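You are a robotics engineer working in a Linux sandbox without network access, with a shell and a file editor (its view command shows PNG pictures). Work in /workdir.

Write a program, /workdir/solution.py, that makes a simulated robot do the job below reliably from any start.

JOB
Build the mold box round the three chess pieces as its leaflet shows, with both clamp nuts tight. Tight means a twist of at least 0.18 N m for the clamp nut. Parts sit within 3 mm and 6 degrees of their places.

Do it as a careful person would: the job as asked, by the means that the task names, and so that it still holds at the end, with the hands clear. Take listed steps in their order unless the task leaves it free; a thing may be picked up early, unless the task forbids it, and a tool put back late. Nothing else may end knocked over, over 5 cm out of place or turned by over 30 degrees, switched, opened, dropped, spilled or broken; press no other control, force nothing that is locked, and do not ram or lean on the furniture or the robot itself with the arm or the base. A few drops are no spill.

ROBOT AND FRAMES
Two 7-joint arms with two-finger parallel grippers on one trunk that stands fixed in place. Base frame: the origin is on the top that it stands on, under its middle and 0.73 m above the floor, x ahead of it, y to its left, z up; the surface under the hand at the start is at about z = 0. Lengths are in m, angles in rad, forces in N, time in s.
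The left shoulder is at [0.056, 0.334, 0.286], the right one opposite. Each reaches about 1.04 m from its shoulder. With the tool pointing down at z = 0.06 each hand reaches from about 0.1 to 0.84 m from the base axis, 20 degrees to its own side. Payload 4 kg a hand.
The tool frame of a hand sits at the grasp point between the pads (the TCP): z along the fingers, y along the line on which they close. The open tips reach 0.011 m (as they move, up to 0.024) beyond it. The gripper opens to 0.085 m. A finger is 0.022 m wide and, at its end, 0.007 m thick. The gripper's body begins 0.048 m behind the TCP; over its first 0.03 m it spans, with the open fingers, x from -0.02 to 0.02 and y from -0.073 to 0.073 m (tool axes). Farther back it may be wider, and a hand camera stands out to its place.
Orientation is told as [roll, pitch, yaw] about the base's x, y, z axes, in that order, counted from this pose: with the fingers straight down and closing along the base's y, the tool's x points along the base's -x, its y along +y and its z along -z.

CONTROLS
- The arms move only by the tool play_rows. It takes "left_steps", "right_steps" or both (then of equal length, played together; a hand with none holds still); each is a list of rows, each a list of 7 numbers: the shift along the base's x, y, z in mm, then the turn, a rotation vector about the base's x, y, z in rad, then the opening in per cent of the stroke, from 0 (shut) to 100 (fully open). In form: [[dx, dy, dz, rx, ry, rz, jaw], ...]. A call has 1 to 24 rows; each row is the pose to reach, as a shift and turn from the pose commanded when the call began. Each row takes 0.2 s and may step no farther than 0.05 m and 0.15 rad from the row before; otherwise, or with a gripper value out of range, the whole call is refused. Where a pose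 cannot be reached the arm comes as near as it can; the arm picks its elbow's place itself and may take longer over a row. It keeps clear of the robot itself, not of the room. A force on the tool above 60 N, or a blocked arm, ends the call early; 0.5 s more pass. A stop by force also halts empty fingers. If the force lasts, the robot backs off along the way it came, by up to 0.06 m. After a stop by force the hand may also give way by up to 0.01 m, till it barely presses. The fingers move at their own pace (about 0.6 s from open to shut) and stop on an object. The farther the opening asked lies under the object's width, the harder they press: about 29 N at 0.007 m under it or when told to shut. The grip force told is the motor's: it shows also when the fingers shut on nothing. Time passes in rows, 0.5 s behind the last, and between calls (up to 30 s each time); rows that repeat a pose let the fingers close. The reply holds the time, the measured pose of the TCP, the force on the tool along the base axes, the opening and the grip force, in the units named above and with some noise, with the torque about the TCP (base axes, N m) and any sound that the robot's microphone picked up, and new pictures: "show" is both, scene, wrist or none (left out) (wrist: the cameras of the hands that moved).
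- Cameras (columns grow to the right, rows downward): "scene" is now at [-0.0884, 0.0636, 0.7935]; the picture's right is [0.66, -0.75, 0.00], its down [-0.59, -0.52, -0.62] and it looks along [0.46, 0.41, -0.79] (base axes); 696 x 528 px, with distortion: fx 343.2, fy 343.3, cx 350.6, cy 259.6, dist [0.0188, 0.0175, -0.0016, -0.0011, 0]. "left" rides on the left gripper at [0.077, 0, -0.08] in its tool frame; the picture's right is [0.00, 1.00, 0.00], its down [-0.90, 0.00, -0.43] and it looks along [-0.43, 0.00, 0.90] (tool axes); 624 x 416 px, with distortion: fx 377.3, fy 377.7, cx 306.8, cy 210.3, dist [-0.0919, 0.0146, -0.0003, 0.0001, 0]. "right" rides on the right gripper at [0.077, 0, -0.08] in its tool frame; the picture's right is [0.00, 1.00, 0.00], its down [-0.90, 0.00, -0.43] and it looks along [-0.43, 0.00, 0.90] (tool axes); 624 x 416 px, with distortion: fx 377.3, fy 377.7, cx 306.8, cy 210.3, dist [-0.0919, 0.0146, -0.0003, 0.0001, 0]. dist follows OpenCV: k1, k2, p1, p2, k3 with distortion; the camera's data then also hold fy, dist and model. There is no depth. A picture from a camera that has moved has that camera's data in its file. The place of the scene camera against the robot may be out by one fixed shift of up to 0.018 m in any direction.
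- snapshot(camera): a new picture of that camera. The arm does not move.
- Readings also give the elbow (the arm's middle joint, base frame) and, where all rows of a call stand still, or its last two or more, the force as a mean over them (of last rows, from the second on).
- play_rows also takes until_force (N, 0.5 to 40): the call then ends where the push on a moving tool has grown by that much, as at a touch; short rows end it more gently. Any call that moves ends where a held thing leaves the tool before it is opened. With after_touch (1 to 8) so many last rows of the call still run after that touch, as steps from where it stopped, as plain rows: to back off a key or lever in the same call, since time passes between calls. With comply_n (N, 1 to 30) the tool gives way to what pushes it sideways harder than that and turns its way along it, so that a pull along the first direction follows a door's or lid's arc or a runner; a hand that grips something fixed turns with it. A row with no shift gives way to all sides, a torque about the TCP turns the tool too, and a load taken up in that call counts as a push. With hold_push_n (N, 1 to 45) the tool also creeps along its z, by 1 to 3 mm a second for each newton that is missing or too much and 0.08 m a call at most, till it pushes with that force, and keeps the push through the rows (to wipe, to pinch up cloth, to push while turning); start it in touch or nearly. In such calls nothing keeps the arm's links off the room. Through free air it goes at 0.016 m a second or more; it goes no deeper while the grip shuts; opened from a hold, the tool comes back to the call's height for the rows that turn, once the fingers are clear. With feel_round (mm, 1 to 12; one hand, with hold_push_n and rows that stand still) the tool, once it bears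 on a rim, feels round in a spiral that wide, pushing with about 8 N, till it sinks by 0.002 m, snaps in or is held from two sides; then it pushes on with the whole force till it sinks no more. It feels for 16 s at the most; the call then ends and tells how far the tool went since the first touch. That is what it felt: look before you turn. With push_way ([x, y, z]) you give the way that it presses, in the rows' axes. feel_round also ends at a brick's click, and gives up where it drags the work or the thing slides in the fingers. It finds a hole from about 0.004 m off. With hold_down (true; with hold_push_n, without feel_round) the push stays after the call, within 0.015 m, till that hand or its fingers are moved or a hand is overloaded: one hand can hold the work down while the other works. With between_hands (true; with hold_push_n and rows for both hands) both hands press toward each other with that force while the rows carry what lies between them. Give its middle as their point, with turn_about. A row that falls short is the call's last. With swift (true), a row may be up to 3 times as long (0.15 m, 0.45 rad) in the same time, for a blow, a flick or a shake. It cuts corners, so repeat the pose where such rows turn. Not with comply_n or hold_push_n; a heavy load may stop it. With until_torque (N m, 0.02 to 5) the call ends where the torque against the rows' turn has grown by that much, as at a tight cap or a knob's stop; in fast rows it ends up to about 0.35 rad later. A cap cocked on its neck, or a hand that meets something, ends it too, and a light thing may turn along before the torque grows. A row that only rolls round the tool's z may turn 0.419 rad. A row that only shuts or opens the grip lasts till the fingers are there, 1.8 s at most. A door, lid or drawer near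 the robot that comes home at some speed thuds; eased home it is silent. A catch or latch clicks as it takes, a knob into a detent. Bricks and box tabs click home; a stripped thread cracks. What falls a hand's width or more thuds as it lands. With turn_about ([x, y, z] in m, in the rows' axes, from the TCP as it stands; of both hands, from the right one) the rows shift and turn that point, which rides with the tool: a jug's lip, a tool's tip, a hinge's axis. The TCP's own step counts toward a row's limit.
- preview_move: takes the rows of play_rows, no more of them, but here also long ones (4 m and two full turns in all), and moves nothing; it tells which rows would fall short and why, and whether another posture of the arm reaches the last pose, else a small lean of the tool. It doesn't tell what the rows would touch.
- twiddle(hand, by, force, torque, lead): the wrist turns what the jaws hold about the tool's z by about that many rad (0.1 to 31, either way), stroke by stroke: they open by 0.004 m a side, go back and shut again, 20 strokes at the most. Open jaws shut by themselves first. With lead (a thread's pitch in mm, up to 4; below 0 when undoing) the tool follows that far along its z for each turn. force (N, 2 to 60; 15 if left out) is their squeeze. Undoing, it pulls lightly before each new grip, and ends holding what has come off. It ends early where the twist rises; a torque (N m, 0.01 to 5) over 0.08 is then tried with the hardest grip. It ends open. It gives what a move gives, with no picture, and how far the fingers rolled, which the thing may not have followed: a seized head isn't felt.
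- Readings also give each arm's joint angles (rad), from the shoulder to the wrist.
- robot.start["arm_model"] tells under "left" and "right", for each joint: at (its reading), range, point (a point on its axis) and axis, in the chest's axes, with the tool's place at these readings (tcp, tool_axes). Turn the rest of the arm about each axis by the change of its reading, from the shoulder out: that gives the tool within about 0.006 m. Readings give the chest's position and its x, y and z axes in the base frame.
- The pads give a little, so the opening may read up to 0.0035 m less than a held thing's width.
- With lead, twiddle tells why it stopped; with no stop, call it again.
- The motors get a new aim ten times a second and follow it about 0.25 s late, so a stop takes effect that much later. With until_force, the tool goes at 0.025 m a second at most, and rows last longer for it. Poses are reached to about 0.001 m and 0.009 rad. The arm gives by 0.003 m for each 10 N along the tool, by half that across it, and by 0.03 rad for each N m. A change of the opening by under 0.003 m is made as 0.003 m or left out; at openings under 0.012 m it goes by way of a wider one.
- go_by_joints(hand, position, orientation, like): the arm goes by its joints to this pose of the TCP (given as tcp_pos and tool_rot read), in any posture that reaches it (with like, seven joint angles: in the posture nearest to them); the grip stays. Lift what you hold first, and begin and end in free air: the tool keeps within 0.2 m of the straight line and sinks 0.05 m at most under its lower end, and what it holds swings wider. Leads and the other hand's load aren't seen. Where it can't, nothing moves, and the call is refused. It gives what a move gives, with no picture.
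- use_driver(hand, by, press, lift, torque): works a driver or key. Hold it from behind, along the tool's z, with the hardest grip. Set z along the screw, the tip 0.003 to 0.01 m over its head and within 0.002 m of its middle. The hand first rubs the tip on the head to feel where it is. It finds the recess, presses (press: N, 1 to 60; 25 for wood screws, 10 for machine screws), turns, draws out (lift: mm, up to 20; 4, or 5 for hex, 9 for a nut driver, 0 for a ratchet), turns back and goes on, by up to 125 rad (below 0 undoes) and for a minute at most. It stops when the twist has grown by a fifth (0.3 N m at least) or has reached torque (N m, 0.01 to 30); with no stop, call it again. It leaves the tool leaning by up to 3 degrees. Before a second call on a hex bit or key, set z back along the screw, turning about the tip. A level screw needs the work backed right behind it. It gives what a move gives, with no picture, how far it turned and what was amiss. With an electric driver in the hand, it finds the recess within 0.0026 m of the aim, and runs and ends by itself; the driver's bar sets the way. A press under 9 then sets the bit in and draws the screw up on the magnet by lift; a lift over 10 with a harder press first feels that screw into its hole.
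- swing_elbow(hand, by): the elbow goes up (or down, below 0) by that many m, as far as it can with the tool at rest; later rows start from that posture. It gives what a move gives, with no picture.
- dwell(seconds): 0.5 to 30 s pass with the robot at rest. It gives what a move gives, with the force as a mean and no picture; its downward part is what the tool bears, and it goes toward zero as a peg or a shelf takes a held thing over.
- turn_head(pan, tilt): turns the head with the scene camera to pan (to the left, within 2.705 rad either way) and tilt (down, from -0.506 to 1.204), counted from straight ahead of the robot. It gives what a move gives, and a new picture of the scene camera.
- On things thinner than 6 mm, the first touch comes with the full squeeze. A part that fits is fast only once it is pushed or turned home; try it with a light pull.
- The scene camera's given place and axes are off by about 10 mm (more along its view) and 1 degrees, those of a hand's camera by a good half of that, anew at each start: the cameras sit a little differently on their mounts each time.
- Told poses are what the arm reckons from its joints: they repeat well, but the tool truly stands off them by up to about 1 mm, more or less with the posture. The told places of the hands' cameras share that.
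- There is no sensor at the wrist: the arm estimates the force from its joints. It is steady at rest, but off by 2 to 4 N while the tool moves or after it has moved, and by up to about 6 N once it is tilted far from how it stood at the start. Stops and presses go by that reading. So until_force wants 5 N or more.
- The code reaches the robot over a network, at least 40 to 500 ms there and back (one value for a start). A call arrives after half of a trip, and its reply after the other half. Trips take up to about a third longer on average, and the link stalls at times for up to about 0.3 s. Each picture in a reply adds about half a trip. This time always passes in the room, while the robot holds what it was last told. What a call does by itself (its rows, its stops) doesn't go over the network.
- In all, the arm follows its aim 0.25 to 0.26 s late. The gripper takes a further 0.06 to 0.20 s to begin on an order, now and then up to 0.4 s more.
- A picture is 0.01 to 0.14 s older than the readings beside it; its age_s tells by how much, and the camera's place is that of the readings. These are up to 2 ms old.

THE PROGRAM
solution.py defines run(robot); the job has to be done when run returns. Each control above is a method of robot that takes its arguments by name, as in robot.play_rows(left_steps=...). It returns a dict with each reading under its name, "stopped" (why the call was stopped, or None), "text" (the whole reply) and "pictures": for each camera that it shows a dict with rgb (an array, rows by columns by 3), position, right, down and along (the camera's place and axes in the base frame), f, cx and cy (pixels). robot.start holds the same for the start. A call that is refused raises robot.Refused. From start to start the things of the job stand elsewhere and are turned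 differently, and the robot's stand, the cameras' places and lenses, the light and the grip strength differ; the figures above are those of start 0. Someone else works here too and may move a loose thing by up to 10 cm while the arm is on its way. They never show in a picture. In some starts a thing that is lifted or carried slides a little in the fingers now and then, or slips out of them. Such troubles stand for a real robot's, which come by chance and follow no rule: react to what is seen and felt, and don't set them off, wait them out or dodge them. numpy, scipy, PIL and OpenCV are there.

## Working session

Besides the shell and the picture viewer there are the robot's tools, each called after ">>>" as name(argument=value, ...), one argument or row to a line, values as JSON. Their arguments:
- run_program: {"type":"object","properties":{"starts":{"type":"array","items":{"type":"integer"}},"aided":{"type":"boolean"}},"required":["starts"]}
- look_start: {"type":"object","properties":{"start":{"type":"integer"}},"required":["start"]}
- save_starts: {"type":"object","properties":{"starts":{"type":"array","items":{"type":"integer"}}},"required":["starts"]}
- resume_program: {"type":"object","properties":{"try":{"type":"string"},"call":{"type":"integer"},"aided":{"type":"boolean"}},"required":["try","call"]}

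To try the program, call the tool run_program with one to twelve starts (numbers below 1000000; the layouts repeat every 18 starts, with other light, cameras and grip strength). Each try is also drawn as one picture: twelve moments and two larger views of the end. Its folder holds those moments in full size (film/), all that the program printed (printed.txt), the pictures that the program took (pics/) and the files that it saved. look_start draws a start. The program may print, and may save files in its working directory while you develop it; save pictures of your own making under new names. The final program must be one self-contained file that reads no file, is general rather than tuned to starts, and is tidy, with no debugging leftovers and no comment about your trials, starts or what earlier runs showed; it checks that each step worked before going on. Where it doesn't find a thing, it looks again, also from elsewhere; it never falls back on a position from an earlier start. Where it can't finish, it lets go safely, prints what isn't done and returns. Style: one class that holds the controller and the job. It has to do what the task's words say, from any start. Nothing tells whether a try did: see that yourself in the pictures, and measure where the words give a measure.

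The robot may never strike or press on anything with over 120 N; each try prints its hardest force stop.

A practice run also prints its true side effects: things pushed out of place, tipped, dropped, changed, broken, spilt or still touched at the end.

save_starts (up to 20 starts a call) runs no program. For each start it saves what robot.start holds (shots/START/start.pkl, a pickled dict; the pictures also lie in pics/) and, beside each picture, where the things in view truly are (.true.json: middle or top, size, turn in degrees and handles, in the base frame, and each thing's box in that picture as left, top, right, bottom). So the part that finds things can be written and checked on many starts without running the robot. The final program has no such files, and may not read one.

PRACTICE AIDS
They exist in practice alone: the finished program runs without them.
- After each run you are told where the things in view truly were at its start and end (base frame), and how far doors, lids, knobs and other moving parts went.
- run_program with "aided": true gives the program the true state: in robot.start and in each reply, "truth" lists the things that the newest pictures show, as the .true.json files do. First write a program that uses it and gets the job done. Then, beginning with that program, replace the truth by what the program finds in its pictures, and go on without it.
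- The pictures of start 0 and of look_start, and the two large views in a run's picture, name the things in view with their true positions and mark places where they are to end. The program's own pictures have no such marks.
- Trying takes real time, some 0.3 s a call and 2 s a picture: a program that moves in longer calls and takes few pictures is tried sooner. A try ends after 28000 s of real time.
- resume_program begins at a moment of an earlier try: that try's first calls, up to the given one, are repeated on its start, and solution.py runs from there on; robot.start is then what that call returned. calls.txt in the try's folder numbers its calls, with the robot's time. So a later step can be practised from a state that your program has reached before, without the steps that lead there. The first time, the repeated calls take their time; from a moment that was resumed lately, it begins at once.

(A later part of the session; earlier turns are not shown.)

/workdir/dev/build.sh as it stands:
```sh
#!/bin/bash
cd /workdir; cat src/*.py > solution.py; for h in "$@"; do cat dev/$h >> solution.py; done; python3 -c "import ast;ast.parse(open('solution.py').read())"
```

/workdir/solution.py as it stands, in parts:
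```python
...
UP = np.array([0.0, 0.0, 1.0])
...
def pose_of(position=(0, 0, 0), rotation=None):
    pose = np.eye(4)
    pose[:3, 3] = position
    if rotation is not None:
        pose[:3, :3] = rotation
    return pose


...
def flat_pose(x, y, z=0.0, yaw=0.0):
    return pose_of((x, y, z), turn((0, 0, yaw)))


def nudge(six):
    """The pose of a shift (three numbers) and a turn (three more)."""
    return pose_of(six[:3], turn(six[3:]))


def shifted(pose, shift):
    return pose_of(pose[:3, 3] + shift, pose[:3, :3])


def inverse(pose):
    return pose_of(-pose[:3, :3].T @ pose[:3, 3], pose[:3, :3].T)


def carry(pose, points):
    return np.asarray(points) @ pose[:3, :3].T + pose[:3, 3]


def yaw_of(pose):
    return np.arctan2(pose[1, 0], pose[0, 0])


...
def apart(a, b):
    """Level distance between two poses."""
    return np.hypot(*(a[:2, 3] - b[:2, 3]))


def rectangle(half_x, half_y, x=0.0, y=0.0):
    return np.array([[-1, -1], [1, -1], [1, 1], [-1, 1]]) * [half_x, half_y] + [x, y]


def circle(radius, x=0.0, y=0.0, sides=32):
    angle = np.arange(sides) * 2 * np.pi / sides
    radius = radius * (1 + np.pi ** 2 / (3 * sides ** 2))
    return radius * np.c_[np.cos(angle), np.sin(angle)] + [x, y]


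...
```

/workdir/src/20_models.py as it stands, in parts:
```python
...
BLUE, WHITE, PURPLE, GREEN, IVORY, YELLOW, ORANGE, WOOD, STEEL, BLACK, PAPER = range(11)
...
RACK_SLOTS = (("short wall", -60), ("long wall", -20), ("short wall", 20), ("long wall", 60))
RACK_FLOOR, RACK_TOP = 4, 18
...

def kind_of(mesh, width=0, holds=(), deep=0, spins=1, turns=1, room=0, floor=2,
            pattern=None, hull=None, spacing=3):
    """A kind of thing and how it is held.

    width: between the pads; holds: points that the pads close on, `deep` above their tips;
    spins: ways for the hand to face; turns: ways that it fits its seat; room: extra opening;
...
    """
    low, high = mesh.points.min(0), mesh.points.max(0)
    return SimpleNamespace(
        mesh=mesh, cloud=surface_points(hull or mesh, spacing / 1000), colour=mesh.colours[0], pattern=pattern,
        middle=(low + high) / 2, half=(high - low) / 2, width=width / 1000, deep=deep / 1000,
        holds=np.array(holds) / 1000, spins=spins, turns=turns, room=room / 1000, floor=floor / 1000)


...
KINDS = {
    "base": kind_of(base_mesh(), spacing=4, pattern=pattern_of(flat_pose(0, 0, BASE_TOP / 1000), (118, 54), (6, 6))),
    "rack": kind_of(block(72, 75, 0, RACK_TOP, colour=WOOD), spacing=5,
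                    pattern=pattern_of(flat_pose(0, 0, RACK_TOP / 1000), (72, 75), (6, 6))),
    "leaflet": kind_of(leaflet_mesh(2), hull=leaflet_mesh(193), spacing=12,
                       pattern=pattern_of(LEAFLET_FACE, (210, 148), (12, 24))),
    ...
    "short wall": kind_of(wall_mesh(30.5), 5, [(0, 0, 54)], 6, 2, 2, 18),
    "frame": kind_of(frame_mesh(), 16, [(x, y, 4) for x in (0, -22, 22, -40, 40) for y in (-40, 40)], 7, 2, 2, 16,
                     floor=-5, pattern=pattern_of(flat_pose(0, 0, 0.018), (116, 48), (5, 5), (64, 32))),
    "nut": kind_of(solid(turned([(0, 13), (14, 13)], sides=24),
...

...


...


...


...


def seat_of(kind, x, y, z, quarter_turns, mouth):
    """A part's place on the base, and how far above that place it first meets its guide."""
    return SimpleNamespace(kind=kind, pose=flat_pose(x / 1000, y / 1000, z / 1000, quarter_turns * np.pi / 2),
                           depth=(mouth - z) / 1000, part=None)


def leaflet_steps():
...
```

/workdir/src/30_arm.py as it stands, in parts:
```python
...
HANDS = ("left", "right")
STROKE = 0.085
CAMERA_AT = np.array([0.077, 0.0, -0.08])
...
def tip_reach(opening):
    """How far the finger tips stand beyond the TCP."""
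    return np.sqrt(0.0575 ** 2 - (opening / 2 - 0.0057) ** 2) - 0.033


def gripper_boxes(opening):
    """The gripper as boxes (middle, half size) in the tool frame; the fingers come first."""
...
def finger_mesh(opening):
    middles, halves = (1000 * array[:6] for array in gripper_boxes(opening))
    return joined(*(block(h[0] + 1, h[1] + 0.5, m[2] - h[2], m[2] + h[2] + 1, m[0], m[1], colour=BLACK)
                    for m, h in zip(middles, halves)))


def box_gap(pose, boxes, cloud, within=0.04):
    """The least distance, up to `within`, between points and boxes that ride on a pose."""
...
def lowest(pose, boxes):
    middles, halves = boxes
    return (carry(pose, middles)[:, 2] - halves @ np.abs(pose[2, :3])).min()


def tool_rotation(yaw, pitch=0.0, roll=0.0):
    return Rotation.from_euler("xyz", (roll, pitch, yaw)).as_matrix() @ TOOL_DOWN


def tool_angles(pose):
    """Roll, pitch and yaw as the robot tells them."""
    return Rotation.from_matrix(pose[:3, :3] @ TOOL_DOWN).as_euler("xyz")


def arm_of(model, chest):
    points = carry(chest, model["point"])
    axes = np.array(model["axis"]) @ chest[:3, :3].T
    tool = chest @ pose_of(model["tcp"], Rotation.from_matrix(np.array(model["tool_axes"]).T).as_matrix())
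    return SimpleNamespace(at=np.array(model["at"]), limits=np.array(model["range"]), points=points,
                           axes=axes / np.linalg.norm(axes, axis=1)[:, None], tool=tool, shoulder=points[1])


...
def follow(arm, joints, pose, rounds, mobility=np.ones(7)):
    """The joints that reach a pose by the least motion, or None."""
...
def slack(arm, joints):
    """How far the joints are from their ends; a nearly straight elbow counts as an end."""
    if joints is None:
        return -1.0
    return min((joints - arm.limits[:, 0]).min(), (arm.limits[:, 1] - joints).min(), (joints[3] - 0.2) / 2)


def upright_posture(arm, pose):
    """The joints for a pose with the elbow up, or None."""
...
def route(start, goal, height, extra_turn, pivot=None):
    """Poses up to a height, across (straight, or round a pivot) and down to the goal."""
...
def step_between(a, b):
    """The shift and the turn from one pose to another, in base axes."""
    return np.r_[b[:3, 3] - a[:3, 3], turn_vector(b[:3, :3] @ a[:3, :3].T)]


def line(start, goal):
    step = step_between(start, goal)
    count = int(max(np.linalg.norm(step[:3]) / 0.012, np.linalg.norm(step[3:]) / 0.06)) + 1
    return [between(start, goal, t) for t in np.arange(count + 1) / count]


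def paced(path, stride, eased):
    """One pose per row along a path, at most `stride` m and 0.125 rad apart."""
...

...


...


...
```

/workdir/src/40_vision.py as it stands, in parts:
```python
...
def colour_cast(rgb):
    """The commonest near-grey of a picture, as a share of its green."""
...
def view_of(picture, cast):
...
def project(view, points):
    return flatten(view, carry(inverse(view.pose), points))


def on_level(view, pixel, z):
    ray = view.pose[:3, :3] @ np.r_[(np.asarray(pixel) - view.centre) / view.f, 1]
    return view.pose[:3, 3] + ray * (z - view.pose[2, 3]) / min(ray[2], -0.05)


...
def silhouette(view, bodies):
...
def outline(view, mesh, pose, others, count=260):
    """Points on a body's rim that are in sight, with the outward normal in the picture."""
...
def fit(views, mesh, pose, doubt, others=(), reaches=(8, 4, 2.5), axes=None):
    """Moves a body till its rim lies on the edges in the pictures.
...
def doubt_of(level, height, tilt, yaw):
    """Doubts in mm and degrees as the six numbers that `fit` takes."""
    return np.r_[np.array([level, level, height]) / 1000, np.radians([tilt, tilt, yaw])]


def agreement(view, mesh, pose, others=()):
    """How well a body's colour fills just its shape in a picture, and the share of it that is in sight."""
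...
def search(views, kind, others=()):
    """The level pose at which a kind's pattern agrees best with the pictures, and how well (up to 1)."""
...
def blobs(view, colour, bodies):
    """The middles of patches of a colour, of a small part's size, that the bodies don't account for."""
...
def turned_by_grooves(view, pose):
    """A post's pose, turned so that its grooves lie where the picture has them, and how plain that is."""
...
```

View /workdir/v/a.png

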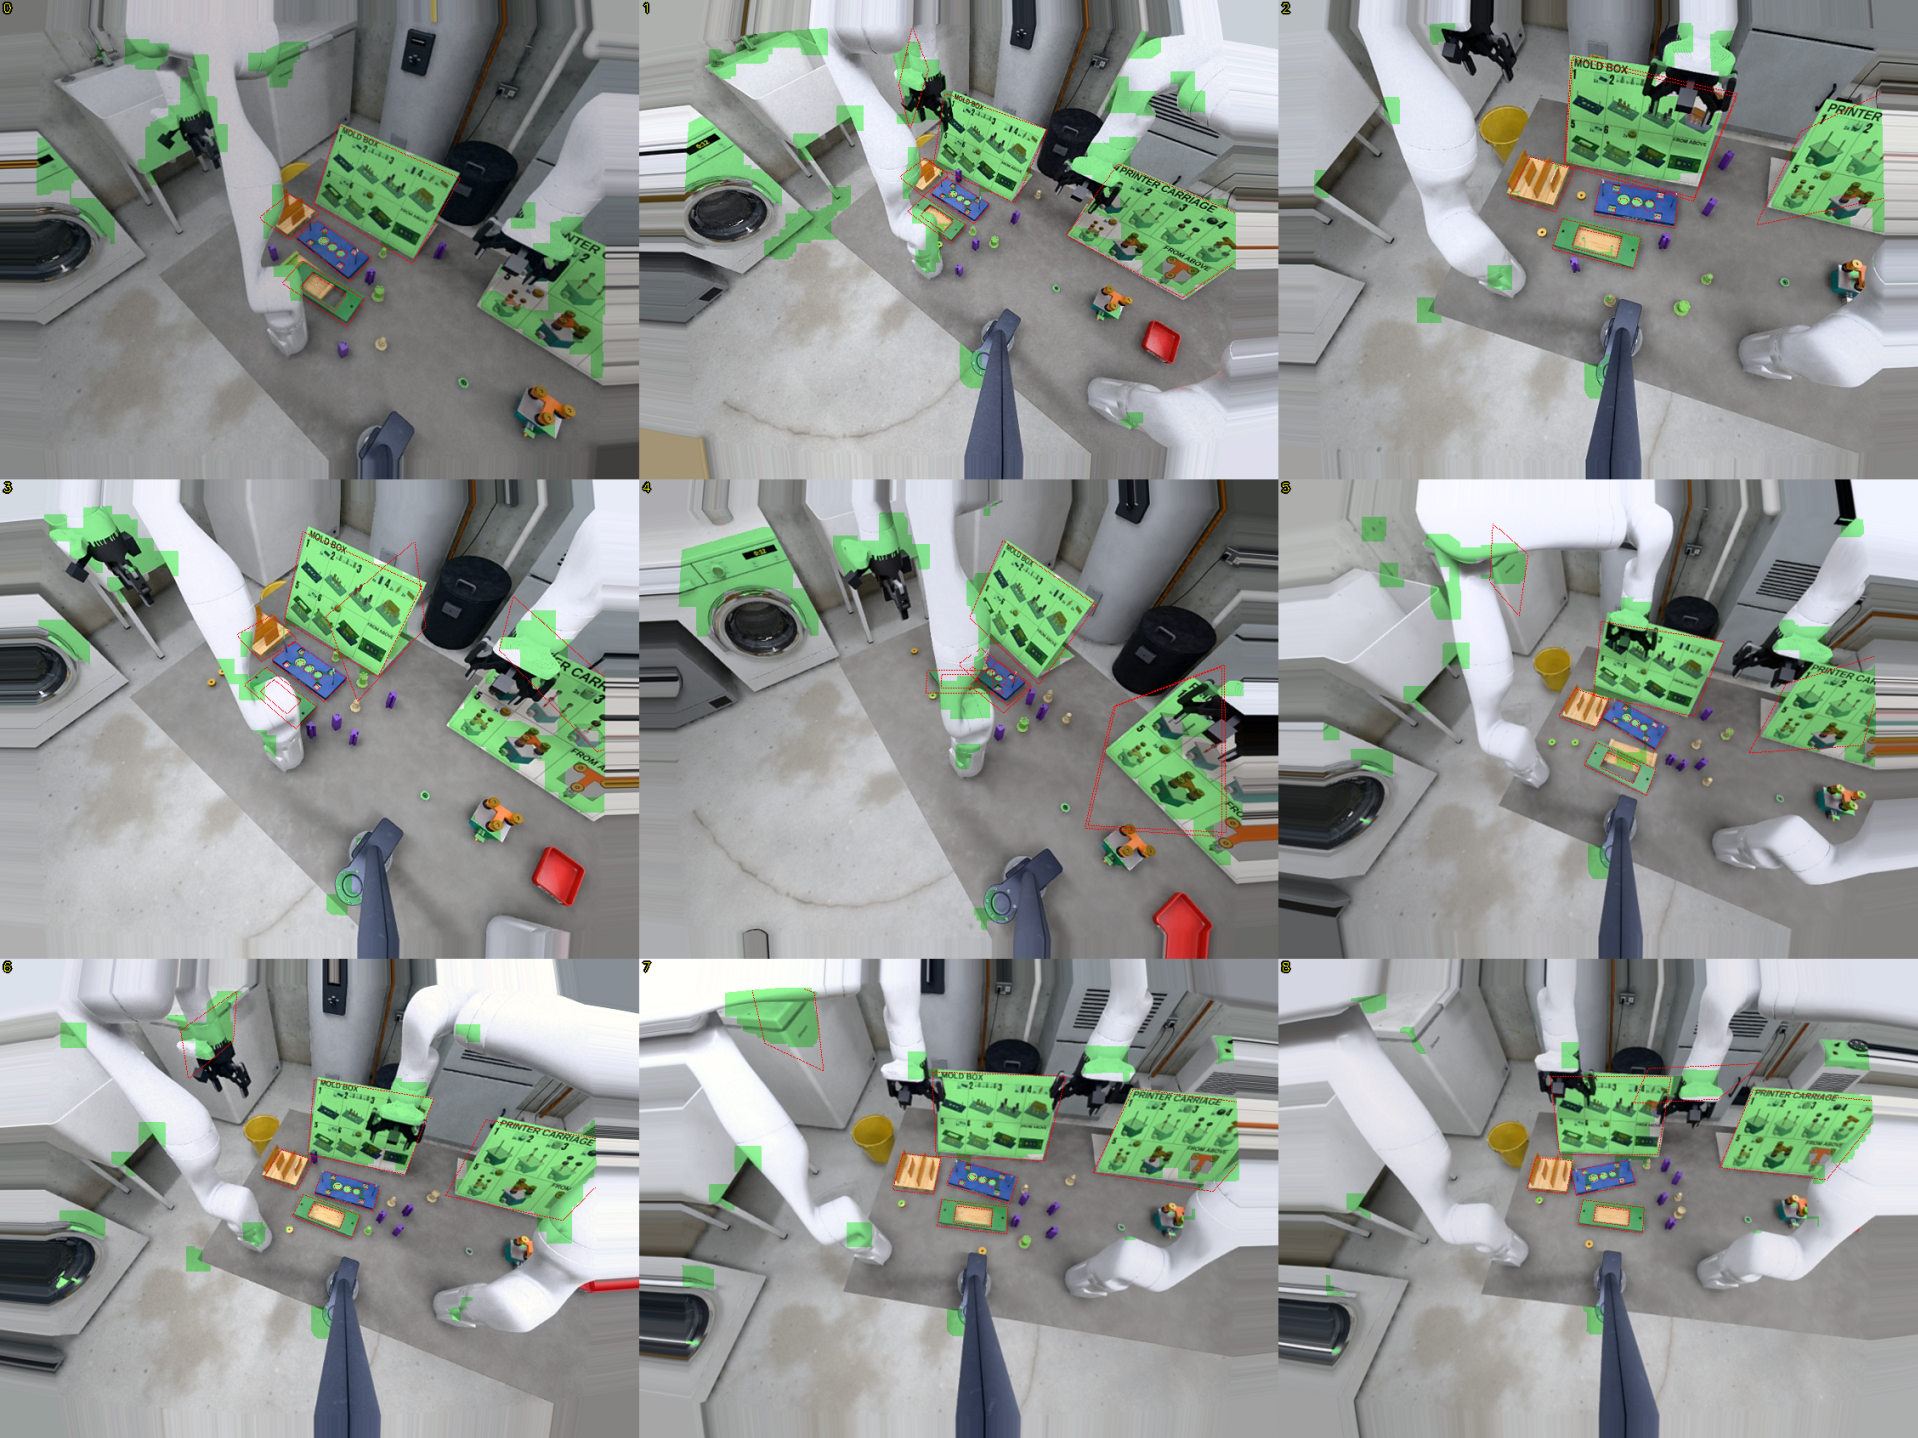

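```bash
cd /workdir && sed -i 's/xs, ys = np.arange(-0.3, 1.2, pattern.cell), np.arange(-1.2, 1.2, pattern.cell)/xs, ys = np.arange(-0.3, 0.95, pattern.cell), np.arange(-1.1, 1.1, pattern.cell)/' src/40_vision.py && cat >> src/30_arm.py <<'EOF'


def tube(a, b, radius):
    """Points on a rod with round ends."""
    k = np.arange(120) + 0.5
    height, angle = 1 - k / 60, 2.4 * k
    ball = radius * np.c_[np.sqrt(1 - height ** 2) * [np.cos(angle), np.sin(angle)] @ np.eye(120), ].T if False else None
    return ball
EOF
python - <<'EOF'
p='/workdir/src/30_arm.py'; s=open(p).read()
s=s[:s.index('def tube')]+'''def rod(a, b, radius):
    """Points on a rod with round ends."""
    k = np.arange(100) + 0.5
    ring = np.sqrt(1 - (1 - k / 50) ** 2)
    ball = radius * np.c_[ring * np.cos(2.4 * k), ring * np.sin(2.4 * k), 1 - k / 50]
    return (np.linspace(a, b, int(np.linalg.norm(np.subtract(a, b)) / 0.03) + 2)[:, None] + ball).reshape(-1, 3)


def aimed_tool(target, distance, yaw, slant):
    """The tool's pose when its camera has the target a little above the middle of its picture."""
    sight = np.array([-0.3, 0.0, 0.954])
    rotation = tool_rotation(yaw, 0.305 - slant)
    return pose_of(target - rotation @ (distance * sight + CAMERA_AT), rotation)


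def grasps_of(kind, lean):
    """Poses of the tool in a part's frame, as (spin, how far off its middle, pose)."""
    for hold, spin in product(kind.holds, range(kind.spins)):
        rotation = tool_rotation(2 * np.pi * spin / kind.spins, lean)
        pose = pose_of(hold - rotation[:, 2] * (tip_reach(kind.width) - kind.deep), rotation)
        low = lowest(pose, gripper_boxes(kind.width))
        yield spin, abs(hold[0]), shifted(pose, UP * max(0, kind.floor - low))
'''
open(p,'w').write(s)
p='/workdir/src/20_models.py'; s=open(p).read()
s=s.replace('room=0, pattern=None, hull=None, spacing=3):','room=0, floor=2,\n            pattern=None, hull=None, spacing=3):')
s=s.replace('''room: extra opening.
''','''room: extra opening;
    floor: the least height of the finger tips.
''')
s=s.replace('turns=turns, room=room / 1000)','turns=turns, room=room / 1000, floor=floor / 1000)')
s=s.replace('for y in (-40, 40)], 7, 2, 2, 16,\n                     pattern','for y in (-40, 40)], 7, 2, 2, 16,\n                     floor=-5, pattern')
s=s.replace('''def seat_of(''','''SMALL_PARTS = {PURPLE: ("post",), IVORY: ("rook", "bishop", "pawn", "nut")}


def thing_of(kind, pose):
    """A thing on the table; `seen_from` is the distance of the look that placed it."""
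    return SimpleNamespace(kind=kind, pose=pose, seen_from=np.inf, sure=False, failed=[])


def body_of(thing):
    return KINDS[thing.kind].mesh, thing.pose


def middle_of(thing):
    return carry(thing.pose, KINDS[thing.kind].middle)


def seat_of(''')
open(p,'w').write(s)
EOF
cat > src/50_class.py <<'EOF'


# ----------------------------------------------------------------------------
# The job
# ----------------------------------------------------------------------------

FLIGHT = 0.112          # the least height of the hand and its load on their way, above the studs
LEANS = np.radians([0, 10, 20, 30, 40, 50])
TOUCH = 9               # N that end a careful descent
PITCH = 1.25            # mm a turn, of the studs' thread
TIGHT = 0.25            # N m


class MoldBoxBuilder:
    """The controller and the job. A step that goes wrong raises RuntimeError and is tried anew."""

    def __init__(self, robot):
        self.robot = robot
        self.readings = dict(robot.start)
        chest = pose_of(robot.start["chest position"], np.array(robot.start["chest axes"]).T)
        self.arms = {hand: arm_of(robot.start["arm_model"][hand], chest) for hand in HANDS}
        self.jaws = {hand: STROKE for hand in HANDS}
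        self.casts = {name: [colour_cast(picture["rgb"])] for name, picture in robot.start["pictures"].items()}
        self.mounts = {}
        self.active = None
        self.load = None
        self.base = None
        self.things = []
        self.steps = leaflet_steps()

    # ---- Controller ----

    def call(self, control, **arguments):
        reply = getattr(self.robot, control)(**arguments)
        self.readings.update(reply)
        return reply

    def tool(self, hand):
        return pose_of(self.readings[hand + "_tcp_pos"], tool_rotation(*self.readings[hand + "_tool_rot"][::-1]))

    def joints(self, hand):
        return np.array(self.readings[hand + "_joint angles"])

    def width(self, hand):
        return self.readings[hand + "_gripper_width"]

    def play(self, hand, poses, **options):
        """Plays one row for each pose; tells whether the hand got to the last."""
        for batch in np.array_split(np.array(poses), (len(poses) + 23) // 24):
            steps = [step_between(self.tool(hand), pose) * [1000, 1000, 1000, 1, 1, 1] for pose in batch]
            rows = [[*map(float, step), float(100 * self.jaws[hand] / STROKE)] for step in steps]
            stopped = self.call("play_rows", **{hand + "_steps": rows}, **options)["stopped"]
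            if stopped or (np.abs(step_between(self.tool(hand), batch[-1])) > [0.005] * 3 + [0.04] * 3).any():
                return False
        return True

    def follow_path(self, hand, path, stride=0.03):
        return self.play(hand, paced(path, stride, True) + path[-1:])

    def move(self, hand, goal, stride=0.03):
        return self.follow_path(hand, line(self.tool(hand), goal), stride)

    def descend(self, hand, goal, stride=0.005):
        """Goes straight to a pose, or to where the hand or its load first bears on something."""
        return self.play(hand, paced(line(self.tool(hand), goal), stride, False), until_force=TOUCH)

    def set_jaws(self, hand, opening):
        self.jaws[hand] = min(opening, STROKE)
        self.play(hand, [self.tool(hand)] * 2)

    def lowest_point(self, hand, pose):
        low = lowest(pose, gripper_boxes(self.load_width(hand)))
        if self.load:
            low = min(low, carry(pose @ self.load.grip, KINDS[self.load.kind].mesh.points)[:, 2].min())
        return low

    def load_width(self, hand):
        return KINDS[self.load.kind].width if self.load else self.jaws[hand]

    def rise(self, hand):
        """Takes the hand straight up to the height of flight."""
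        pose = self.tool(hand)
        short = FLIGHT - self.lowest_point(hand, pose)
        if short > 0.002:
            self.move(hand, shifted(pose, UP * short), 0.015)

    def robot_cloud(self, hand):
        """The parts of the robot that this hand could run into."""
        other = HANDS[hand == "left"]
        tool, elbow = self.tool(other), self.readings[other + "_elbow"]
        wrist = carry(tool, (0, 0, -0.31))
        rods = [rod(arm.points[0] * [1, 1, 0], arm.shoulder - 0.04 * UP, 0.055) for arm in self.arms.values()]
        rods += [rod(arm.shoulder, arm.shoulder, 0.075) for arm in self.arms.values()]
        rods += [rod(self.arms[other].shoulder, elbow, 0.07), rod(elbow, wrist, 0.06), rod(wrist, tool[:3, 3], 0.11)]
        return np.vstack(rods + [rod((0, 0, 0), (0, 0, 0.8), 0.04)])

    def cloud(self, hand, without=(), above=-1.0):
        points = np.vstack([carry(thing.pose, KINDS[thing.kind].cloud) for thing in self.things
                            if not any(thing is other for other in without)] + [self.robot_cloud(hand)])
        return points[points[:, 2] > above]

    def passable(self, hand, path, cloud):
        """Whether the joints can follow a path with the hand and its load clear of everything."""
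        arm, joints, boxes = self.arms[hand], self.joints(hand), gripper_boxes(self.load_width(hand))
        least = min(slack(arm, joints) - 0.01, 0.05)
        for pose in path:
            joints = follow(arm, joints, pose, 6)
            if slack(arm, joints) < least:
                return False
        gaps = [box_gap(pose, boxes, cloud) for pose in path[::2] + path[-1:]]
        if self.load:
            kind = KINDS[self.load.kind]
            box = kind.middle[None], kind.half[None]
            gaps = np.minimum(gaps, [box_gap(pose @ self.load.grip, box, cloud) for pose in path[::2] + path[-1:]])
        return min(gaps) >= min(0.012, gaps[0] - 0.002, gaps[-1] - 0.002)

    def find_route(self, hand, goal):
        start, cloud = self.tool(hand), self.cloud(hand, above=FLIGHT - 0.01)
        floor = max(pose[2, 3] + FLIGHT - self.lowest_point(hand, pose) for pose in (start, goal))
        for height, extra_turn, pivot in product((floor, floor + 0.07, floor + 0.19), (0, 2 * np.pi, -2 * np.pi),
                                                 (None, self.arms[hand].shoulder)):
            path = route(start, goal, height, extra_turn, pivot)
            if abs(tool_angles(start)[2] - tool_angles(goal)[2]) < 7 and self.passable(hand, path, cloud):
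                return path
        return None

    def resting_pose(self, hand, bearing, radius, yaw):
        return pose_of(self.arms[hand].shoulder * [1, 1, 0] + [radius * np.cos(bearing), radius * np.sin(bearing), 0.42],
                       tool_rotation(yaw))

    def go_by_joints(self, hand, pose):
        self.call("go_by_joints", hand=hand, position=pose[:3, 3].tolist(), orientation=tool_angles(pose).tolist(),
                  like=upright_posture(self.arms[hand], pose).tolist())

    def unwind(self, hand, goal):
        """Goes high up and from there, by the joints, to an easy posture on the goal's side."""
        pose, shoulder = self.tool(hand), self.arms[hand].shoulder
        bearings = [np.arctan2(*(carry(end, (0, 0, -0.31)) - shoulder)[1::-1]) for end in (pose, goal)]
        if pose[2, 3] < 0.4:
            high = self.resting_pose(hand, bearings[0], 0.4, tool_angles(pose)[2])
            self.follow_path(hand, self.find_route(hand, high) or route(pose, high, 0, 0))
        if self.tool(hand)[2, 3] > 0.39:
            self.go_by_joints(hand, self.resting_pose(hand, bearings[1], 0.4, bearings[1] + np.pi))

    def travel(self, hand, goal):
        """Takes a hand through free air to a pose, with the other hand parked."""
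        if self.active not in (None, hand):
            self.park(self.active)
        self.active = hand
        self.rise(hand)
        for _ in range(3):
            path = self.find_route(hand, goal)
            arrived = path is not None and self.follow_path(hand, path, 0.03 if self.load else 0.045)
            self.check_load(hand)
            if arrived:
                if abs(self.joints(hand)[2]) > 0.5:
                    self.call("swing_elbow", hand=hand, by=0.3)
                return
            self.unwind(hand, goal)
        raise RuntimeError(f"the {hand} hand found no way")

    def park(self, hand):
        bearing = 1.6 if hand == "left" else -1.6
        goal, self.active = self.resting_pose(hand, bearing, 0.27, bearing + np.pi), None
        self.rise(hand)
        self.unwind(hand, goal)
        if self.tool(hand)[2, 3] > 0.39:
            self.go_by_joints(hand, goal)

    def strain(self, hand, pose, opening, cloud, least=0.001):
        """How awkward a pose is for the joints and how cramped; infinite where it can't be had."""
        margin = slack(self.arms[hand], upright_posture(self.arms[hand], pose))
        if margin < 0.08:
            return np.inf
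        gap = box_gap(pose, gripper_boxes(opening), cloud)
        return 0.08 / margin + 0.004 / gap if gap > least else np.inf

    def effort(self, hand, pose):
        """How far a hand has to go and to turn for a pose."""
        turning = np.abs(upright_posture(self.arms[hand], pose) - self.joints(hand)).max()
        return 0.06 * turning + (0.3 if self.active not in (None, hand) else 0)

    # ---- Looking ----

    def look(self, camera, picture=None):
        picture = picture or self.robot.snapshot(camera=camera)["pictures"][camera]
        self.casts[camera].append(colour_cast(picture["rgb"]))
        view = view_of(picture, np.median(self.casts[camera], axis=0))
        view.camera, view.pose = camera, view.told @ self.mounts.get(camera, np.eye(4))
        if camera in HANDS:
            view.fingers = [(finger_mesh(self.width(camera)), self.tool(camera))]
        return view

    def look_round(self):
        """Pictures of the whole table from the head."""
        return [self.look("scene", self.call("turn_head", pan=pan, tilt=1.0)["pictures"]["scene"])
                for pan in (0.75, 0.0, -0.75)]

    def bodies(self, without=None):
        return [body_of(thing) for thing in self.things if thing is not without]

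    def vantages(self, hand, target, distance, avoid=()):
        """Poses from which a hand's camera sees a point, best first, unlike the yaws to avoid."""
        cloud, found = self.cloud(hand, above=FLIGHT - 0.01), []
        for slant in (0.0, 0.3, -0.3, 0.6, -0.6, 0.9, -0.9):
            for yaw in np.arange(0.15, 2 * np.pi, np.pi / 8):
                pose = aimed_tool(target, distance * (1 + 0.4 * slant ** 2), yaw, slant)
                cost = self.strain(hand, pose, STROKE, cloud, 0.02)
                sight = carry(pose, CAMERA_AT) - target
                along = np.clip((cloud - target) @ sight / (sight @ sight), 0, 1)[:, None]
                if (cost < np.inf and lowest(pose, gripper_boxes(0)) > FLIGHT
                        and np.linalg.norm(cloud - target - along * sight, axis=1).min() > 0.025):
                    cost += sum(np.exp(3 * np.cos(yaw - other) - 3) for other in avoid)
                    found.append((cost + abs(slant) + self.effort(hand, pose), pose))
            if len(found) >= 10:
                break
        return sorted(found, key=lambda option: option[0])

    def look_at(self, target, distance, hands=None, avoid=()):
        """A picture of a point from the hand that is best placed for it, or None."""
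        options = [(cost, hand, pose) for hand in hands or self.mounts
                   for cost, pose in self.vantages(hand, target, distance, avoid)[:2]]
        for _, hand, pose in sorted(options, key=lambda option: option[0])[:2]:
            try:
                self.travel(hand, pose)
                return self.look(hand)
            except RuntimeError as trouble:
                print(trouble)
        return None

    def fit_base(self, views, pose, doubt, reaches=(8, 4, 2.5)):
        """Fits the base alone; the parts on it and round it only hide some of it."""
        others = self.bodies(self.base) + ([(KINDS[self.load.kind].mesh, self.tool(self.active) @ self.load.grip)]
                                           if self.load else [])
        return fit(views, KINDS["base"].mesh, pose, doubt, others, reaches)

    def find_base(self, view):
        """The base's pose as one picture shows it, from afar or with a camera yet to be calibrated."""
        pose = search([view], KINDS["base"], [body_of(thing) for thing in self.things if thing.kind == "leaflet"])[0]
        results = []
        for yaw in (0, np.pi):
            result = self.fit_base([view], pose @ flat_pose(0, 0, 0, yaw), doubt_of(12, 12, 1, 4), (16, 12, 6))
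            results.append(self.fit_base([view], result.pose, doubt_of(5, 5, 2, 2), (6, 3, 2.5)))
        return min(results, key=lambda result: result.miss)

    def calibrate(self):
        """Finds how each hand's camera sits on its mount, from looks at the base from all round."""
        sightings = []
        for hand in HANDS:
            yaws = []
            for along in (0.05, -0.05, 0.03, -0.03, 0.0, 0.0):
                view = self.look_at(carry(self.base.pose, (along, 0, 0)), 0.27 + 0.01 * len(yaws), [hand], yaws)
                if view is None:
                    break
                yaws.append(tool_angles(self.tool(hand))[2])
                result = self.find_base(view)
                if result.support > 0.7:
                    sightings.append((hand, view.told, inverse(view.pose) @ result.pose))
                    self.base.pose = flat_pose(*result.pose[:2, 3], 0, yaw_of(result.pose))
                if sum(sighting[0] == hand for sighting in sightings) == 4:
                    break
        if len(sightings) < 3:
            raise RuntimeError("the mold base was not seen well enough")
        self.base.pose, self.mounts, error = solve_mounts(sightings, self.base.pose)
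        if error > 0.002:
            self.mounts = {}
            raise RuntimeError("the looks at the mold base don't agree")

    def get_bearings(self):
        """Finds the leaflets and the base from the head, then calibrates the hand cameras."""
        for hand in HANDS:
            self.park(hand)
        self.things, self.overview = [], self.look_round()
        for _ in range(4):
            pose, score = search(self.overview, KINDS["leaflet"], self.bodies())
            if score < 0.6:
                break
            self.things.append(thing_of("leaflet", pose))
        pose, score = search(self.overview, KINDS["base"], self.bodies())
        if score < 0.25:
            raise RuntimeError("the mold base is not in sight")
        self.base = thing_of("base", pose)
        self.things.append(self.base)
        self.calibrate()

    def known(self, kind):
        return [thing for thing in self.things if thing.kind == kind]

    def forget(self, thing):
        self.things = [other for other in self.things if other is not thing]

    def recognise(self, view, pixel, names, others):
        """The small part that best explains the patch round a pixel, as (score, kind, pose)."""
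        options = []
        for name in names:
            kind = KINDS[name]
            spot = on_level(view, pixel, kind.cloud[:, 2].mean())
            for yaw in (0, 0.52, 1.05) if name == "post" else (0,):
                doubt = doubt_of(8, 0.2, 0.05, 15 if name == "post" else 0.01)
                result = fit([view], kind.mesh, flat_pose(*spot[:2], 0, yaw), doubt, others, (10, 5, 2.5))
                score, in_sight = agreement(view, kind.mesh, result.pose, others)
                if in_sight > 0.6 and score > 0.65 and result.support > 0.4:
                    options.append((score - 0.15 * result.miss, name, result.pose))
        return max(options, key=lambda option: option[0], default=None)

    def notice(self, view):
        """Brings the small loose parts up to date with a picture."""
        for colour, names in SMALL_PARTS.items():
            for part in [part for name in names for part in self.loose(name)]:
                distance = np.linalg.norm(middle_of(part) - view.pose[:3, 3])
                score, in_sight = agreement(view, *body_of(part), self.bodies(part))
                if in_sight < 0.7 or (score > 0.6 and distance > 1.1 * part.seen_from) or distance > 0.7:
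                    continue
                pixel = project(view, carry(part.pose, KINDS[part.kind].cloud.mean(0)))
                found = self.recognise(view, pixel, names, self.bodies(part))
                if found:
                    self.adopt(part, view, *found[1:])
                elif score < 0.5:
                    self.forget(part)
            for pixel in blobs(view, colour, self.bodies()):
                found = self.recognise(view, pixel, names, self.bodies())
                if found and all(apart(found[2], thing.pose) > 0.018 for thing in self.things):
                    self.things.append(thing_of(None, np.eye(4)))
                    self.adopt(self.things[-1], view, *found[1:])

    def adopt(self, part, view, kind, pose):
        """Takes over what a picture shows of a part. It is sure once a close look bears out an earlier one."""
        distance = np.linalg.norm(pose[:3, 3] - view.pose[:3, 3])
        part.sure = distance < 0.3 and apart(part.pose, pose) < 0.006
        if kind == "post":
            pose, plain = turned_by_grooves(view, pose)
            part.sure &= plain > 0.4
        part.kind, part.pose, part.seen_from = kind, pose, distance

    def loose(self, kind):
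        seated = [seat.part for step in self.steps for seat in step]
        return [thing for thing in self.known(kind) if not any(thing is part for part in seated)]

    def lookouts(self, centre):
        """Points of the table to look at, nearest to a centre first."""
        points = [centre * [1, 1, 0] + [0.2 * i, 0.24 * j, 0] for i, j in product(range(-3, 4), repeat=2)]
        points = [point for point in points if point[0] > 0.02 and np.linalg.norm(point[:2] - centre[:2]) < 0.6]
        return sorted(points, key=lambda point: np.linalg.norm(point - centre))

    def find_rack(self, views):
        pose, score = search(views, KINDS["rack"], self.bodies())
        if score < 0.45:
            return
        options = []
        for k in range(4):
            rack = pose @ flat_pose(0, 0, 0, k * np.pi / 2)
            for reaches in ((10, 5), (4, 2.5)):
                walls = [(KINDS[kind].mesh, rack @ flat_pose(0, y / 1000, RACK_FLOOR / 1000)) for kind, y in RACK_SLOTS]
                rack = fit(views, KINDS["rack"].mesh, rack, doubt_of(8, 0.3, 0.1, 4), self.bodies() + walls, reaches).pose
            vivid = [view.hsv[..., 1][silhouette(view, walls) & view.valid] for view in views]
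            options.append((np.concatenate(vivid).mean(), rack))
        rack = max(options, key=lambda option: option[0])[1]
        self.things.append(thing_of("rack", rack))
        self.things += [thing_of(kind, rack @ flat_pose(0, y / 1000, RACK_FLOOR / 1000)) for kind, y in RACK_SLOTS]

    def find_frame(self, views):
        pose, score = search(views, KINDS["frame"], self.bodies())
        if score > 0.45:
            result = fit(views, KINDS["frame"].mesh, shifted(pose, 0.01 * UP), doubt_of(8, 5, 6, 4), self.bodies(),
                         (12, 8, 4, 2.5))
            if result.support > 0.5:
                self.things.append(thing_of("frame", result.pose))

    def survey(self):
        """Looks over the table round the base till all the kit is found."""
        views = []
        for target in self.lookouts(self.base.pose[:3, 3]):
            view = self.look_at(target, 0.42)
            if view is None:
                continue
            views.append(view)
            if not self.known("frame"):
                self.find_frame(views)
            if not self.known("rack"):
                self.find_rack(views)
            self.notice(view)
            if all(len(self.known(seat.kind)) >= sum(other.kind == seat.kind for other in step)
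                   for step in self.steps for seat in step):
                break
        for leaflet in self.known("leaflet"):
            result = fit(views, *body_of(leaflet), doubt_of(20, 0.5, 0.3, 4), self.bodies(leaflet), (24, 12, 6, 3))
            if result.support > 0.35:
                leaflet.pose = result.pose

    def seek(self, kind, centre):
        """Looks for a part, near where it was first, then farther off and from other sides."""
        yaws = []
        for distance in (0.36, 0.3):
            for target in self.lookouts(centre):
                view = self.look_at(target, distance, avoid=yaws[-1:])
                if view is not None:
                    yaws.append(tool_angles(self.tool(view.camera))[2])
                    if kind == "frame":
                        self.find_frame([view])
                    elif not self.known("rack"):
                        self.find_rack([view])
                    self.notice(view)
                    if self.loose(kind):
                        return
        raise RuntimeError(f"no {kind} was found")

    def track_base(self, view):
        """Brings the base's pose, and that of the parts on it, up to date; tells whether it was seen."""
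        result = self.fit_base([view], self.base.pose, doubt_of(2, 0.4, 0.1, 1))
        if result.support < 0.55 or result.count < 40:
            return False
        self.shift_base(result.pose)
        return True

    def shift_base(self, pose):
        pose = flat_pose(*pose[:2, 3], 0, yaw_of(pose))
        for seat in (seat for step in self.steps for seat in step if seat.part):
            seat.part.pose = pose @ inverse(self.base.pose) @ seat.part.pose
        self.base.pose = pose

    # ---- Planning ----

    def hover_over(self, pose, kind, grasp):
        """The tool's pose over a grasp, high enough for the part to clear everything."""
        return shifted(pose @ grasp, UP * (FLIGHT - min(lowest(pose @ grasp, gripper_boxes(kind.width)),
                                                        carry(pose, kind.mesh.points)[:, 2].min())))

    def handling(self, hand, kind, pose, grasp, cloud):
        """The strain of holding a part at a pose in this grasp, and of the way up from there."""
        opening = kind.width + kind.room
        if (pose @ grasp)[2, 2] > -0.5 or lowest(pose @ grasp, gripper_boxes(kind.width)) < 0.001:
            return np.inf
        low = self.strain(hand, pose @ grasp, opening, cloud)
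        return low if low == np.inf else max(low, self.strain(hand, self.hover_over(pose, kind, grasp), opening, cloud))

    def plan(self, parts, targets):
        """The easiest way to take one of the parts to one of the targets (seat, pose), or None."""
        kind, best = KINDS[parts[0].kind], SimpleNamespace(cost=np.inf)
        for size, hand, sign in product(LEANS, self.mounts, (1, -1)):
            if 2 * size >= best.cost or (size == 0 and sign < 0):
                continue
            grasps, cloud = list(grasps_of(kind, sign * size)), self.cloud(hand, parts)
            picks = []
            for part in parts:
                around = self.cloud(hand, [part])
                for k, (_, off, grasp) in enumerate(grasps):
                    cost = self.handling(hand, kind, part.pose, grasp, around) + 2 * size + 8 * off
                    if cost < np.inf:
                        cost += self.effort(hand, part.pose @ grasp) + part.failed.count((hand, sign * size, k))
                        picks.append((cost, part, k))
            places = {}
            for cost, part, k in sorted(picks, key=lambda pick: pick[0])[:6]:
                for (number, (seat, pose)), way in product(enumerate(targets), range(kind.turns)):
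                    if cost >= best.cost or (seat and seat.kind == "nut" and size):
                        break
                    turned_pose = pose @ flat_pose(0, 0, 0, 2 * np.pi * way / kind.turns)
                    key = number, k // kind.spins, (k + way * kind.spins // kind.turns) % kind.spins
                    if key not in places:
                        places[key] = self.handling(hand, kind, turned_pose, grasps[k][2], cloud)
                    if cost + places[key] < best.cost:
                        postures = [upright_posture(self.arms[hand], at @ grasps[k][2]) for at in (part.pose, turned_pose)]
                        total = cost + places[key] + 0.04 * np.abs(postures[0] - postures[1]).max()
                        if total < best.cost:
                            best = SimpleNamespace(cost=total, hand=hand, part=part, grasp=grasps[k][2], seat=seat,
                                                   name=(hand, sign * size, k), target=turned_pose)
        return best if best.cost < np.inf else None

    def plan_for(self, parts, seats):
        return self.plan(parts, [(seat, self.base.pose @ seat.pose) for seat in seats])

    # ---- Handling ----

    def measure(self, part, view):
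        """Brings a part's pose up to date from close by; tells whether it is sure."""
        if part.kind == "frame" or "wall" in part.kind:
            doubt = doubt_of(4, 3, 3, 3) if part.kind == "frame" else np.array([2, 0.6, 0.3, 10, 3, 8]) / 1000
            result = fit([view], *body_of(part), doubt, self.bodies(part), axes=part.pose)
            part.sure = result.support > (0.6 if part.kind == "frame" else 0.3)
            if part.sure:
                part.pose = result.pose
            else:
                self.forget(part)
        self.notice(view)
        return part.sure and any(thing is part for thing in self.things)

    def approach(self, seats):
        """Hovers over a part for one of the seats and returns the plan for it, once a close look bears it out."""
        name, centre = seats[0].kind, self.base.pose[:3, 3]
        parts, plan = self.loose(name), None
        for _ in range(8):
            if not parts:
                self.seek(name, centre)
                parts = self.loose(name)
            plan = plan or self.plan_for(parts, seats)
            if plan is None:
                raise RuntimeError(f"no way to take the {name}")
            part, kind, hand = plan.part, KINDS[name], plan.hand
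            self.jaws[hand] = kind.width + kind.room
            self.travel(hand, self.hover_over(part.pose, kind, plan.grasp))
            centre, plan = part.pose[:3, 3], None
            if self.measure(part, self.look(hand)) and part.kind == name:
                plan = self.plan_for([part], seats)
                step = plan and step_between(self.tool(hand), self.hover_over(part.pose, kind, plan.grasp))
                if plan and plan.hand == hand and np.linalg.norm(step[:3]) < 0.02 and np.linalg.norm(step[3:]) < 0.3:
                    return plan
            parts = self.loose(name)
        raise RuntimeError(f"the {name} could not be made out")

    def check_load(self, hand):
        if self.load and self.width(hand) < KINDS[self.load.kind].width - 0.0042:
            name, self.load = self.load.kind, None
            raise RuntimeError(f"the {name} slipped out of the fingers")

    def pick(self, plan):
        hand, part, kind = plan.hand, plan.part, KINDS[plan.part.kind]
        goal = part.pose @ plan.grasp
        top = carry(part.pose, kind.mesh.points)[:, 2].max()
        part.failed.append(plan.name)
        self.move(hand, self.hover_over(part.pose, kind, plan.grasp))
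        self.descend(hand, shifted(goal, UP * (top + 0.006 - lowest(goal, gripper_boxes(kind.width)))), 0.01)
        self.descend(hand, goal)
        if np.linalg.norm(self.tool(hand)[:3, 3] - goal[:3, 3]) > 0.003:
            raise RuntimeError(f"the fingers did not get round the {part.kind}")
        self.set_jaws(hand, 0)
        if not -0.0042 < self.width(hand) - kind.width < 0.002:
            self.set_jaws(hand, kind.width + kind.room)
            raise RuntimeError(f"the fingers did not close on the {part.kind}")
        self.forget(part)
        part.failed.pop()
        self.load, part.grip = part, inverse(self.tool(hand)) @ part.pose
        self.rise(hand)
        self.check_load(hand)

    def feel_grip(self, hand, view):
        """Brings the load's pose in the fingers up to date."""
        kind, tool = KINDS[self.load.kind], self.tool(hand)
        doubt = np.array([1.5, 0.5, 2, 8, 50, 8]) / 1000
        if self.load.kind == "frame":
            doubt[3] = 0.04
        result = fit([view], kind.mesh, tool @ self.load.grip, doubt, self.bodies(), (12, 6, 3, 2.5), axes=tool)
        if result.support > 0.4:
            self.load.grip = inverse(tool) @ result.pose
        return result

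    def insert(self, plan):
        """Carries the load to its seat and lets it down into it."""
        hand, part, seat = plan.hand, self.load, plan.seat
        way = inverse(self.base.pose) @ plan.target

        def goal(height):
            return shifted(self.base.pose @ way, UP * height) @ inverse(part.grip)

        self.travel(hand, goal(max(FLIGHT - seat.pose[2, 3], seat.depth + 0.015)))
        for height in (seat.depth + 0.008, seat.depth + 0.004):
            view = self.look(hand)
            self.feel_grip(hand, view)
            if not self.track_base(view):
                raise RuntimeError("the mold base is not where it was")
            self.move(hand, goal(height + 0.004), 0.012)
            self.check_load(hand)
        self.descend(hand, goal(-0.0015 + (seat.depth if part.kind == "nut" else 0)), 0.003)
        return (inverse(self.base.pose @ way) @ self.tool(hand) @ part.grip)[2, 3]

    def release(self, hand):
        part, kind = self.load, KINDS[self.load.kind]
        part.pose, self.load = self.tool(hand) @ part.grip, None
        self.things.append(part)
        self.set_jaws(hand, kind.width + kind.room * 0.7)

    def fill(self, seats):
        """Brings a part to one of the seats, which are all of one kind."""
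        plan = self.approach(seats)
        self.pick(plan)
        self.insert(plan)
        if plan.part.kind == "nut":
            self.tighten(plan)
        self.release(plan.hand)
        self.rise(plan.hand)
        plan.seat.part = plan.part
        plan.part.pose = plan.target
        self.track_base(self.look(plan.hand))

    def tighten(self, plan):
        for _ in range(5):
            reply = self.call("twiddle", hand=plan.hand, by=20, force=20, torque=TIGHT, lead=PITCH)
            print(reply["text"])
            if reply["stopped"]:
                break

    def run(self):
        self.get_bearings()
        self.survey()
        for step in self.steps:
            while any(seat.part is None for seat in step):
                free = [seat for seat in step if seat.part is None]
                self.fill([seat for seat in free if seat.kind == free[0].kind])
        self.park(self.active)


def run(robot):
    MoldBoxBuilder(robot).run()
EOF
cat >> src/40_vision.py <<'EOF'


def solve_mounts(sightings, guess):
    """The base's pose and each camera's true pose on its told one, and the error that is left.

    sightings: (hand, the camera's told pose, the base's pose as that camera saw it).
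    """
    hands = sorted({hand for hand, _, _ in sightings})
    corners = np.c_[rectangle(0.1, 0.05), np.zeros(4)]

    def unpack(x):
        return (guess @ flat_pose(x[0], x[1], 0, x[2]),
                {hand: nudge(x[3 + 6 * k:9 + 6 * k]) for k, hand in enumerate(hands)})

    def errors(x):
        base, mounts = unpack(x)
        return np.array([carry(told @ mounts[hand] @ seen, corners) - carry(base, corners)
                         for hand, told, seen in sightings])

    def residuals(x):
        return np.r_[errors(x).ravel() / 0.001, x[3:] / np.tile([0.006, 0.006, 0.01, 0.01, 0.01, 0.01], len(hands))]

    x = least_squares(residuals, np.zeros(3 + 6 * len(hands)), x_scale=0.01).x
    return (*unpack(x), np.linalg.norm(errors(x), axis=2).mean(1).max())
EOF
cat > dev/hook.py <<'EOF'


# ======== DEV HOOK (not part of the final program) ========
import time as _time, traceback as _tb, pickle as _pickle
np.set_printoptions(precision=3, suppress=True, linewidth=200)
_NAMES = {"base": "mold base", "rook": "resin rook", "bishop": "resin bishop", "pawn": "resin pawn", "post": "corner post",
          "frame": "top frame", "nut": "clamp nut", "long wall": "long wall", "short wall": "short wall", "leaflet": "leaflet"}
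def _show(pose):
    return f'{np.round(pose[:3,3]*1000,1)} {np.round(np.degrees(Rotation.from_matrix(pose[:3,:3]).as_euler("xyz")),1)}'
_S = SimpleNamespace(job=None, n=0, truth={}, view=0, cpu=_time.process_time(), drawn=0)
def _log(*a):
    print(f'[{_S.n:3d} t{_S.job.readings["t"]:.0f} c{_time.process_time()-_S.cpu:.0f}]', *a, flush=True)
class _Robot:
    def __init__(s, r): s.r = r; s.start = r.start; s.Refused = r.Refused; s.note(r.start)
    def note(s, reply):
        if reply.get("truth"): _S.truth = reply["truth"]
    def __getattr__(s, name):
        def f(**k):
            _S.n += 1
            reply = getattr(s.r, name)(**k); s.note(reply)
            if reply.get("stopped") : 
                h = k.get("hand") or ("left" if "left_steps" in k else "right")
                _log("   stopped", name, reply["stopped"], reply.get(h + "_tcp_pos"), reply.get(h + "_ft_force"), reply.get(h + "_gripper_width"))
            return reply
        return f
def _err(thing, pose=None):
    pose = thing.pose if pose is None else pose
    m = carry(pose, KINDS[thing.kind].middle)
    ts = [t for t in _S.truth if t["name"] == _NAMES.get(thing.kind)]
    if thing.kind == "leaflet": m = carry(pose, (0, 0.0965, 0.1325))
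    if not ts: return ""
    t = min(ts, key=lambda t: np.linalg.norm(m - t["centre"]))
    return f'err {np.round((m - t["centre"]) * 1000, 1)} yaw {(np.degrees(yaw_of(pose)) - t["yaw"] + 180) % 360 - 180:.0f} tilt {t["tilt"]}'
def _draw(view, bodies, name, others=()):
    im = cv2.resize(np.clip(view.rgb[..., ::-1], 0, 255).astype("u1"), None, fx=1.5, fy=1.5, interpolation=cv2.INTER_CUBIC)
    for k, (m, p) in enumerate(bodies):
        for q in outline(view, m, p, list(others) + bodies[:k] + bodies[k+1:]).pixels:
            cv2.circle(im, tuple(np.round((q + 0.5) * 1.5 - 0.5).astype(int)), 1, (0, 0, 255), -1)
    cv2.imwrite(f"d{_S.n:03d}_{name}.jpg", im)
def _wrap(name, after):
    old = getattr(MoldBoxBuilder, name)
    def new(self, *a, **k):
        t = _time.process_time(); r = old(self, *a, **k); _S.cpu += _time.process_time() - _time.process_time()
        after(self, r, *a, **k); return r
    setattr(MoldBoxBuilder, name, new)
def _things(self, *a, **k):
    for t in self.things: _log("  ", t.kind, _show(t.pose), t.sure, _err(t))
_wrap("get_bearings", lambda s, r: (_log("mounts", {h: _show(m) for h, m in s.mounts.items()}), _things(s)))
_wrap("survey", _things)
_wrap("find_base", lambda s, r, v: _log("find_base", v.camera, _show(r.pose), round(r.support, 2), r.count, round(r.miss, 2)))
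_wrap("unwind", lambda s, r, h, g: _log("unwind", h, s.joints(h)))
_wrap("travel", lambda s, r, h, g: _log("travel", h, np.round(g[:3, 3], 3), np.round(tool_angles(g), 2), "J", np.round(s.joints(h), 2)))
_wrap("plan", lambda s, r, parts, t: _log("plan", parts[0].kind, r and (round(r.cost, 2), r.name, np.round(r.part.pose[:2, 3], 3), r.seat and r.seat.pose[:2, 3])))
_wrap("measure", lambda s, r, p, v: (_log("measure", p.kind, r, _show(p.pose), _err(p)), _draw(v, [body_of(p)], "measure", s.bodies(p))))
_wrap("pick", lambda s, r, p: _log("picked", p.part.kind, "width", s.width(p.hand), "grip", _show(p.part.grip)))
_wrap("feel_grip", lambda s, r, h, v: (_log("  grip", _show(s.load.grip), round(r.support, 2), r.count, round(r.miss, 2), "w", s.width(h), _err(s.load, r.pose)),
      _draw(v, [(KINDS[s.load.kind].mesh, r.pose), body_of(s.base)], "grip", s.bodies(s.base))))
_wrap("fit_base", lambda s, r, *a: s.mounts and _log("  base", _show(r.pose), round(r.support, 2), r.count, round(r.miss, 2), _err(s.base, r.pose)))
_wrap("insert", lambda s, r, p: _log("inserted", p.part.kind, r, s.readings[p.hand + "_ft_force"]))
_wrap("fill", lambda s, r, seats: _log("filled", [(t["name"], np.round(1000 * carry(inverse(s.base.pose), t["centre"]), 1), t["tilt"], t["foot_top_z"]) for t in _S.truth if t["name"] == _NAMES[seats[0].kind]]))
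_look = MoldBoxBuilder.look
def _looked(self, camera, picture=None):
    view = _look(self, camera, picture)
    state = dict(n=_S.n, camera=camera, pose=view.pose, told=view.told, cast=np.median(self.casts[camera], axis=0), things=[dict(vars(t)) for t in self.things],
                 load=self.load and dict(vars(self.load)), tool=camera in HANDS and self.tool(camera), width=camera in HANDS and self.width(camera), truth=_S.truth)
    with open("looks.pkl", "ab") as f: _pickle.dump(state, f)
    return view
MoldBoxBuilder.look = _looked
def run(robot):
    _S.job = MoldBoxBuilder(_Robot(robot))
    try: _S.job.run()
    except Exception: _tb.print_exc(file=__import__("sys").stdout)
    _log("end")
EOF
dev/build.sh hook.py && python -c "exec(open('solution.py').read())" && echo ok
```

```text
ok
```

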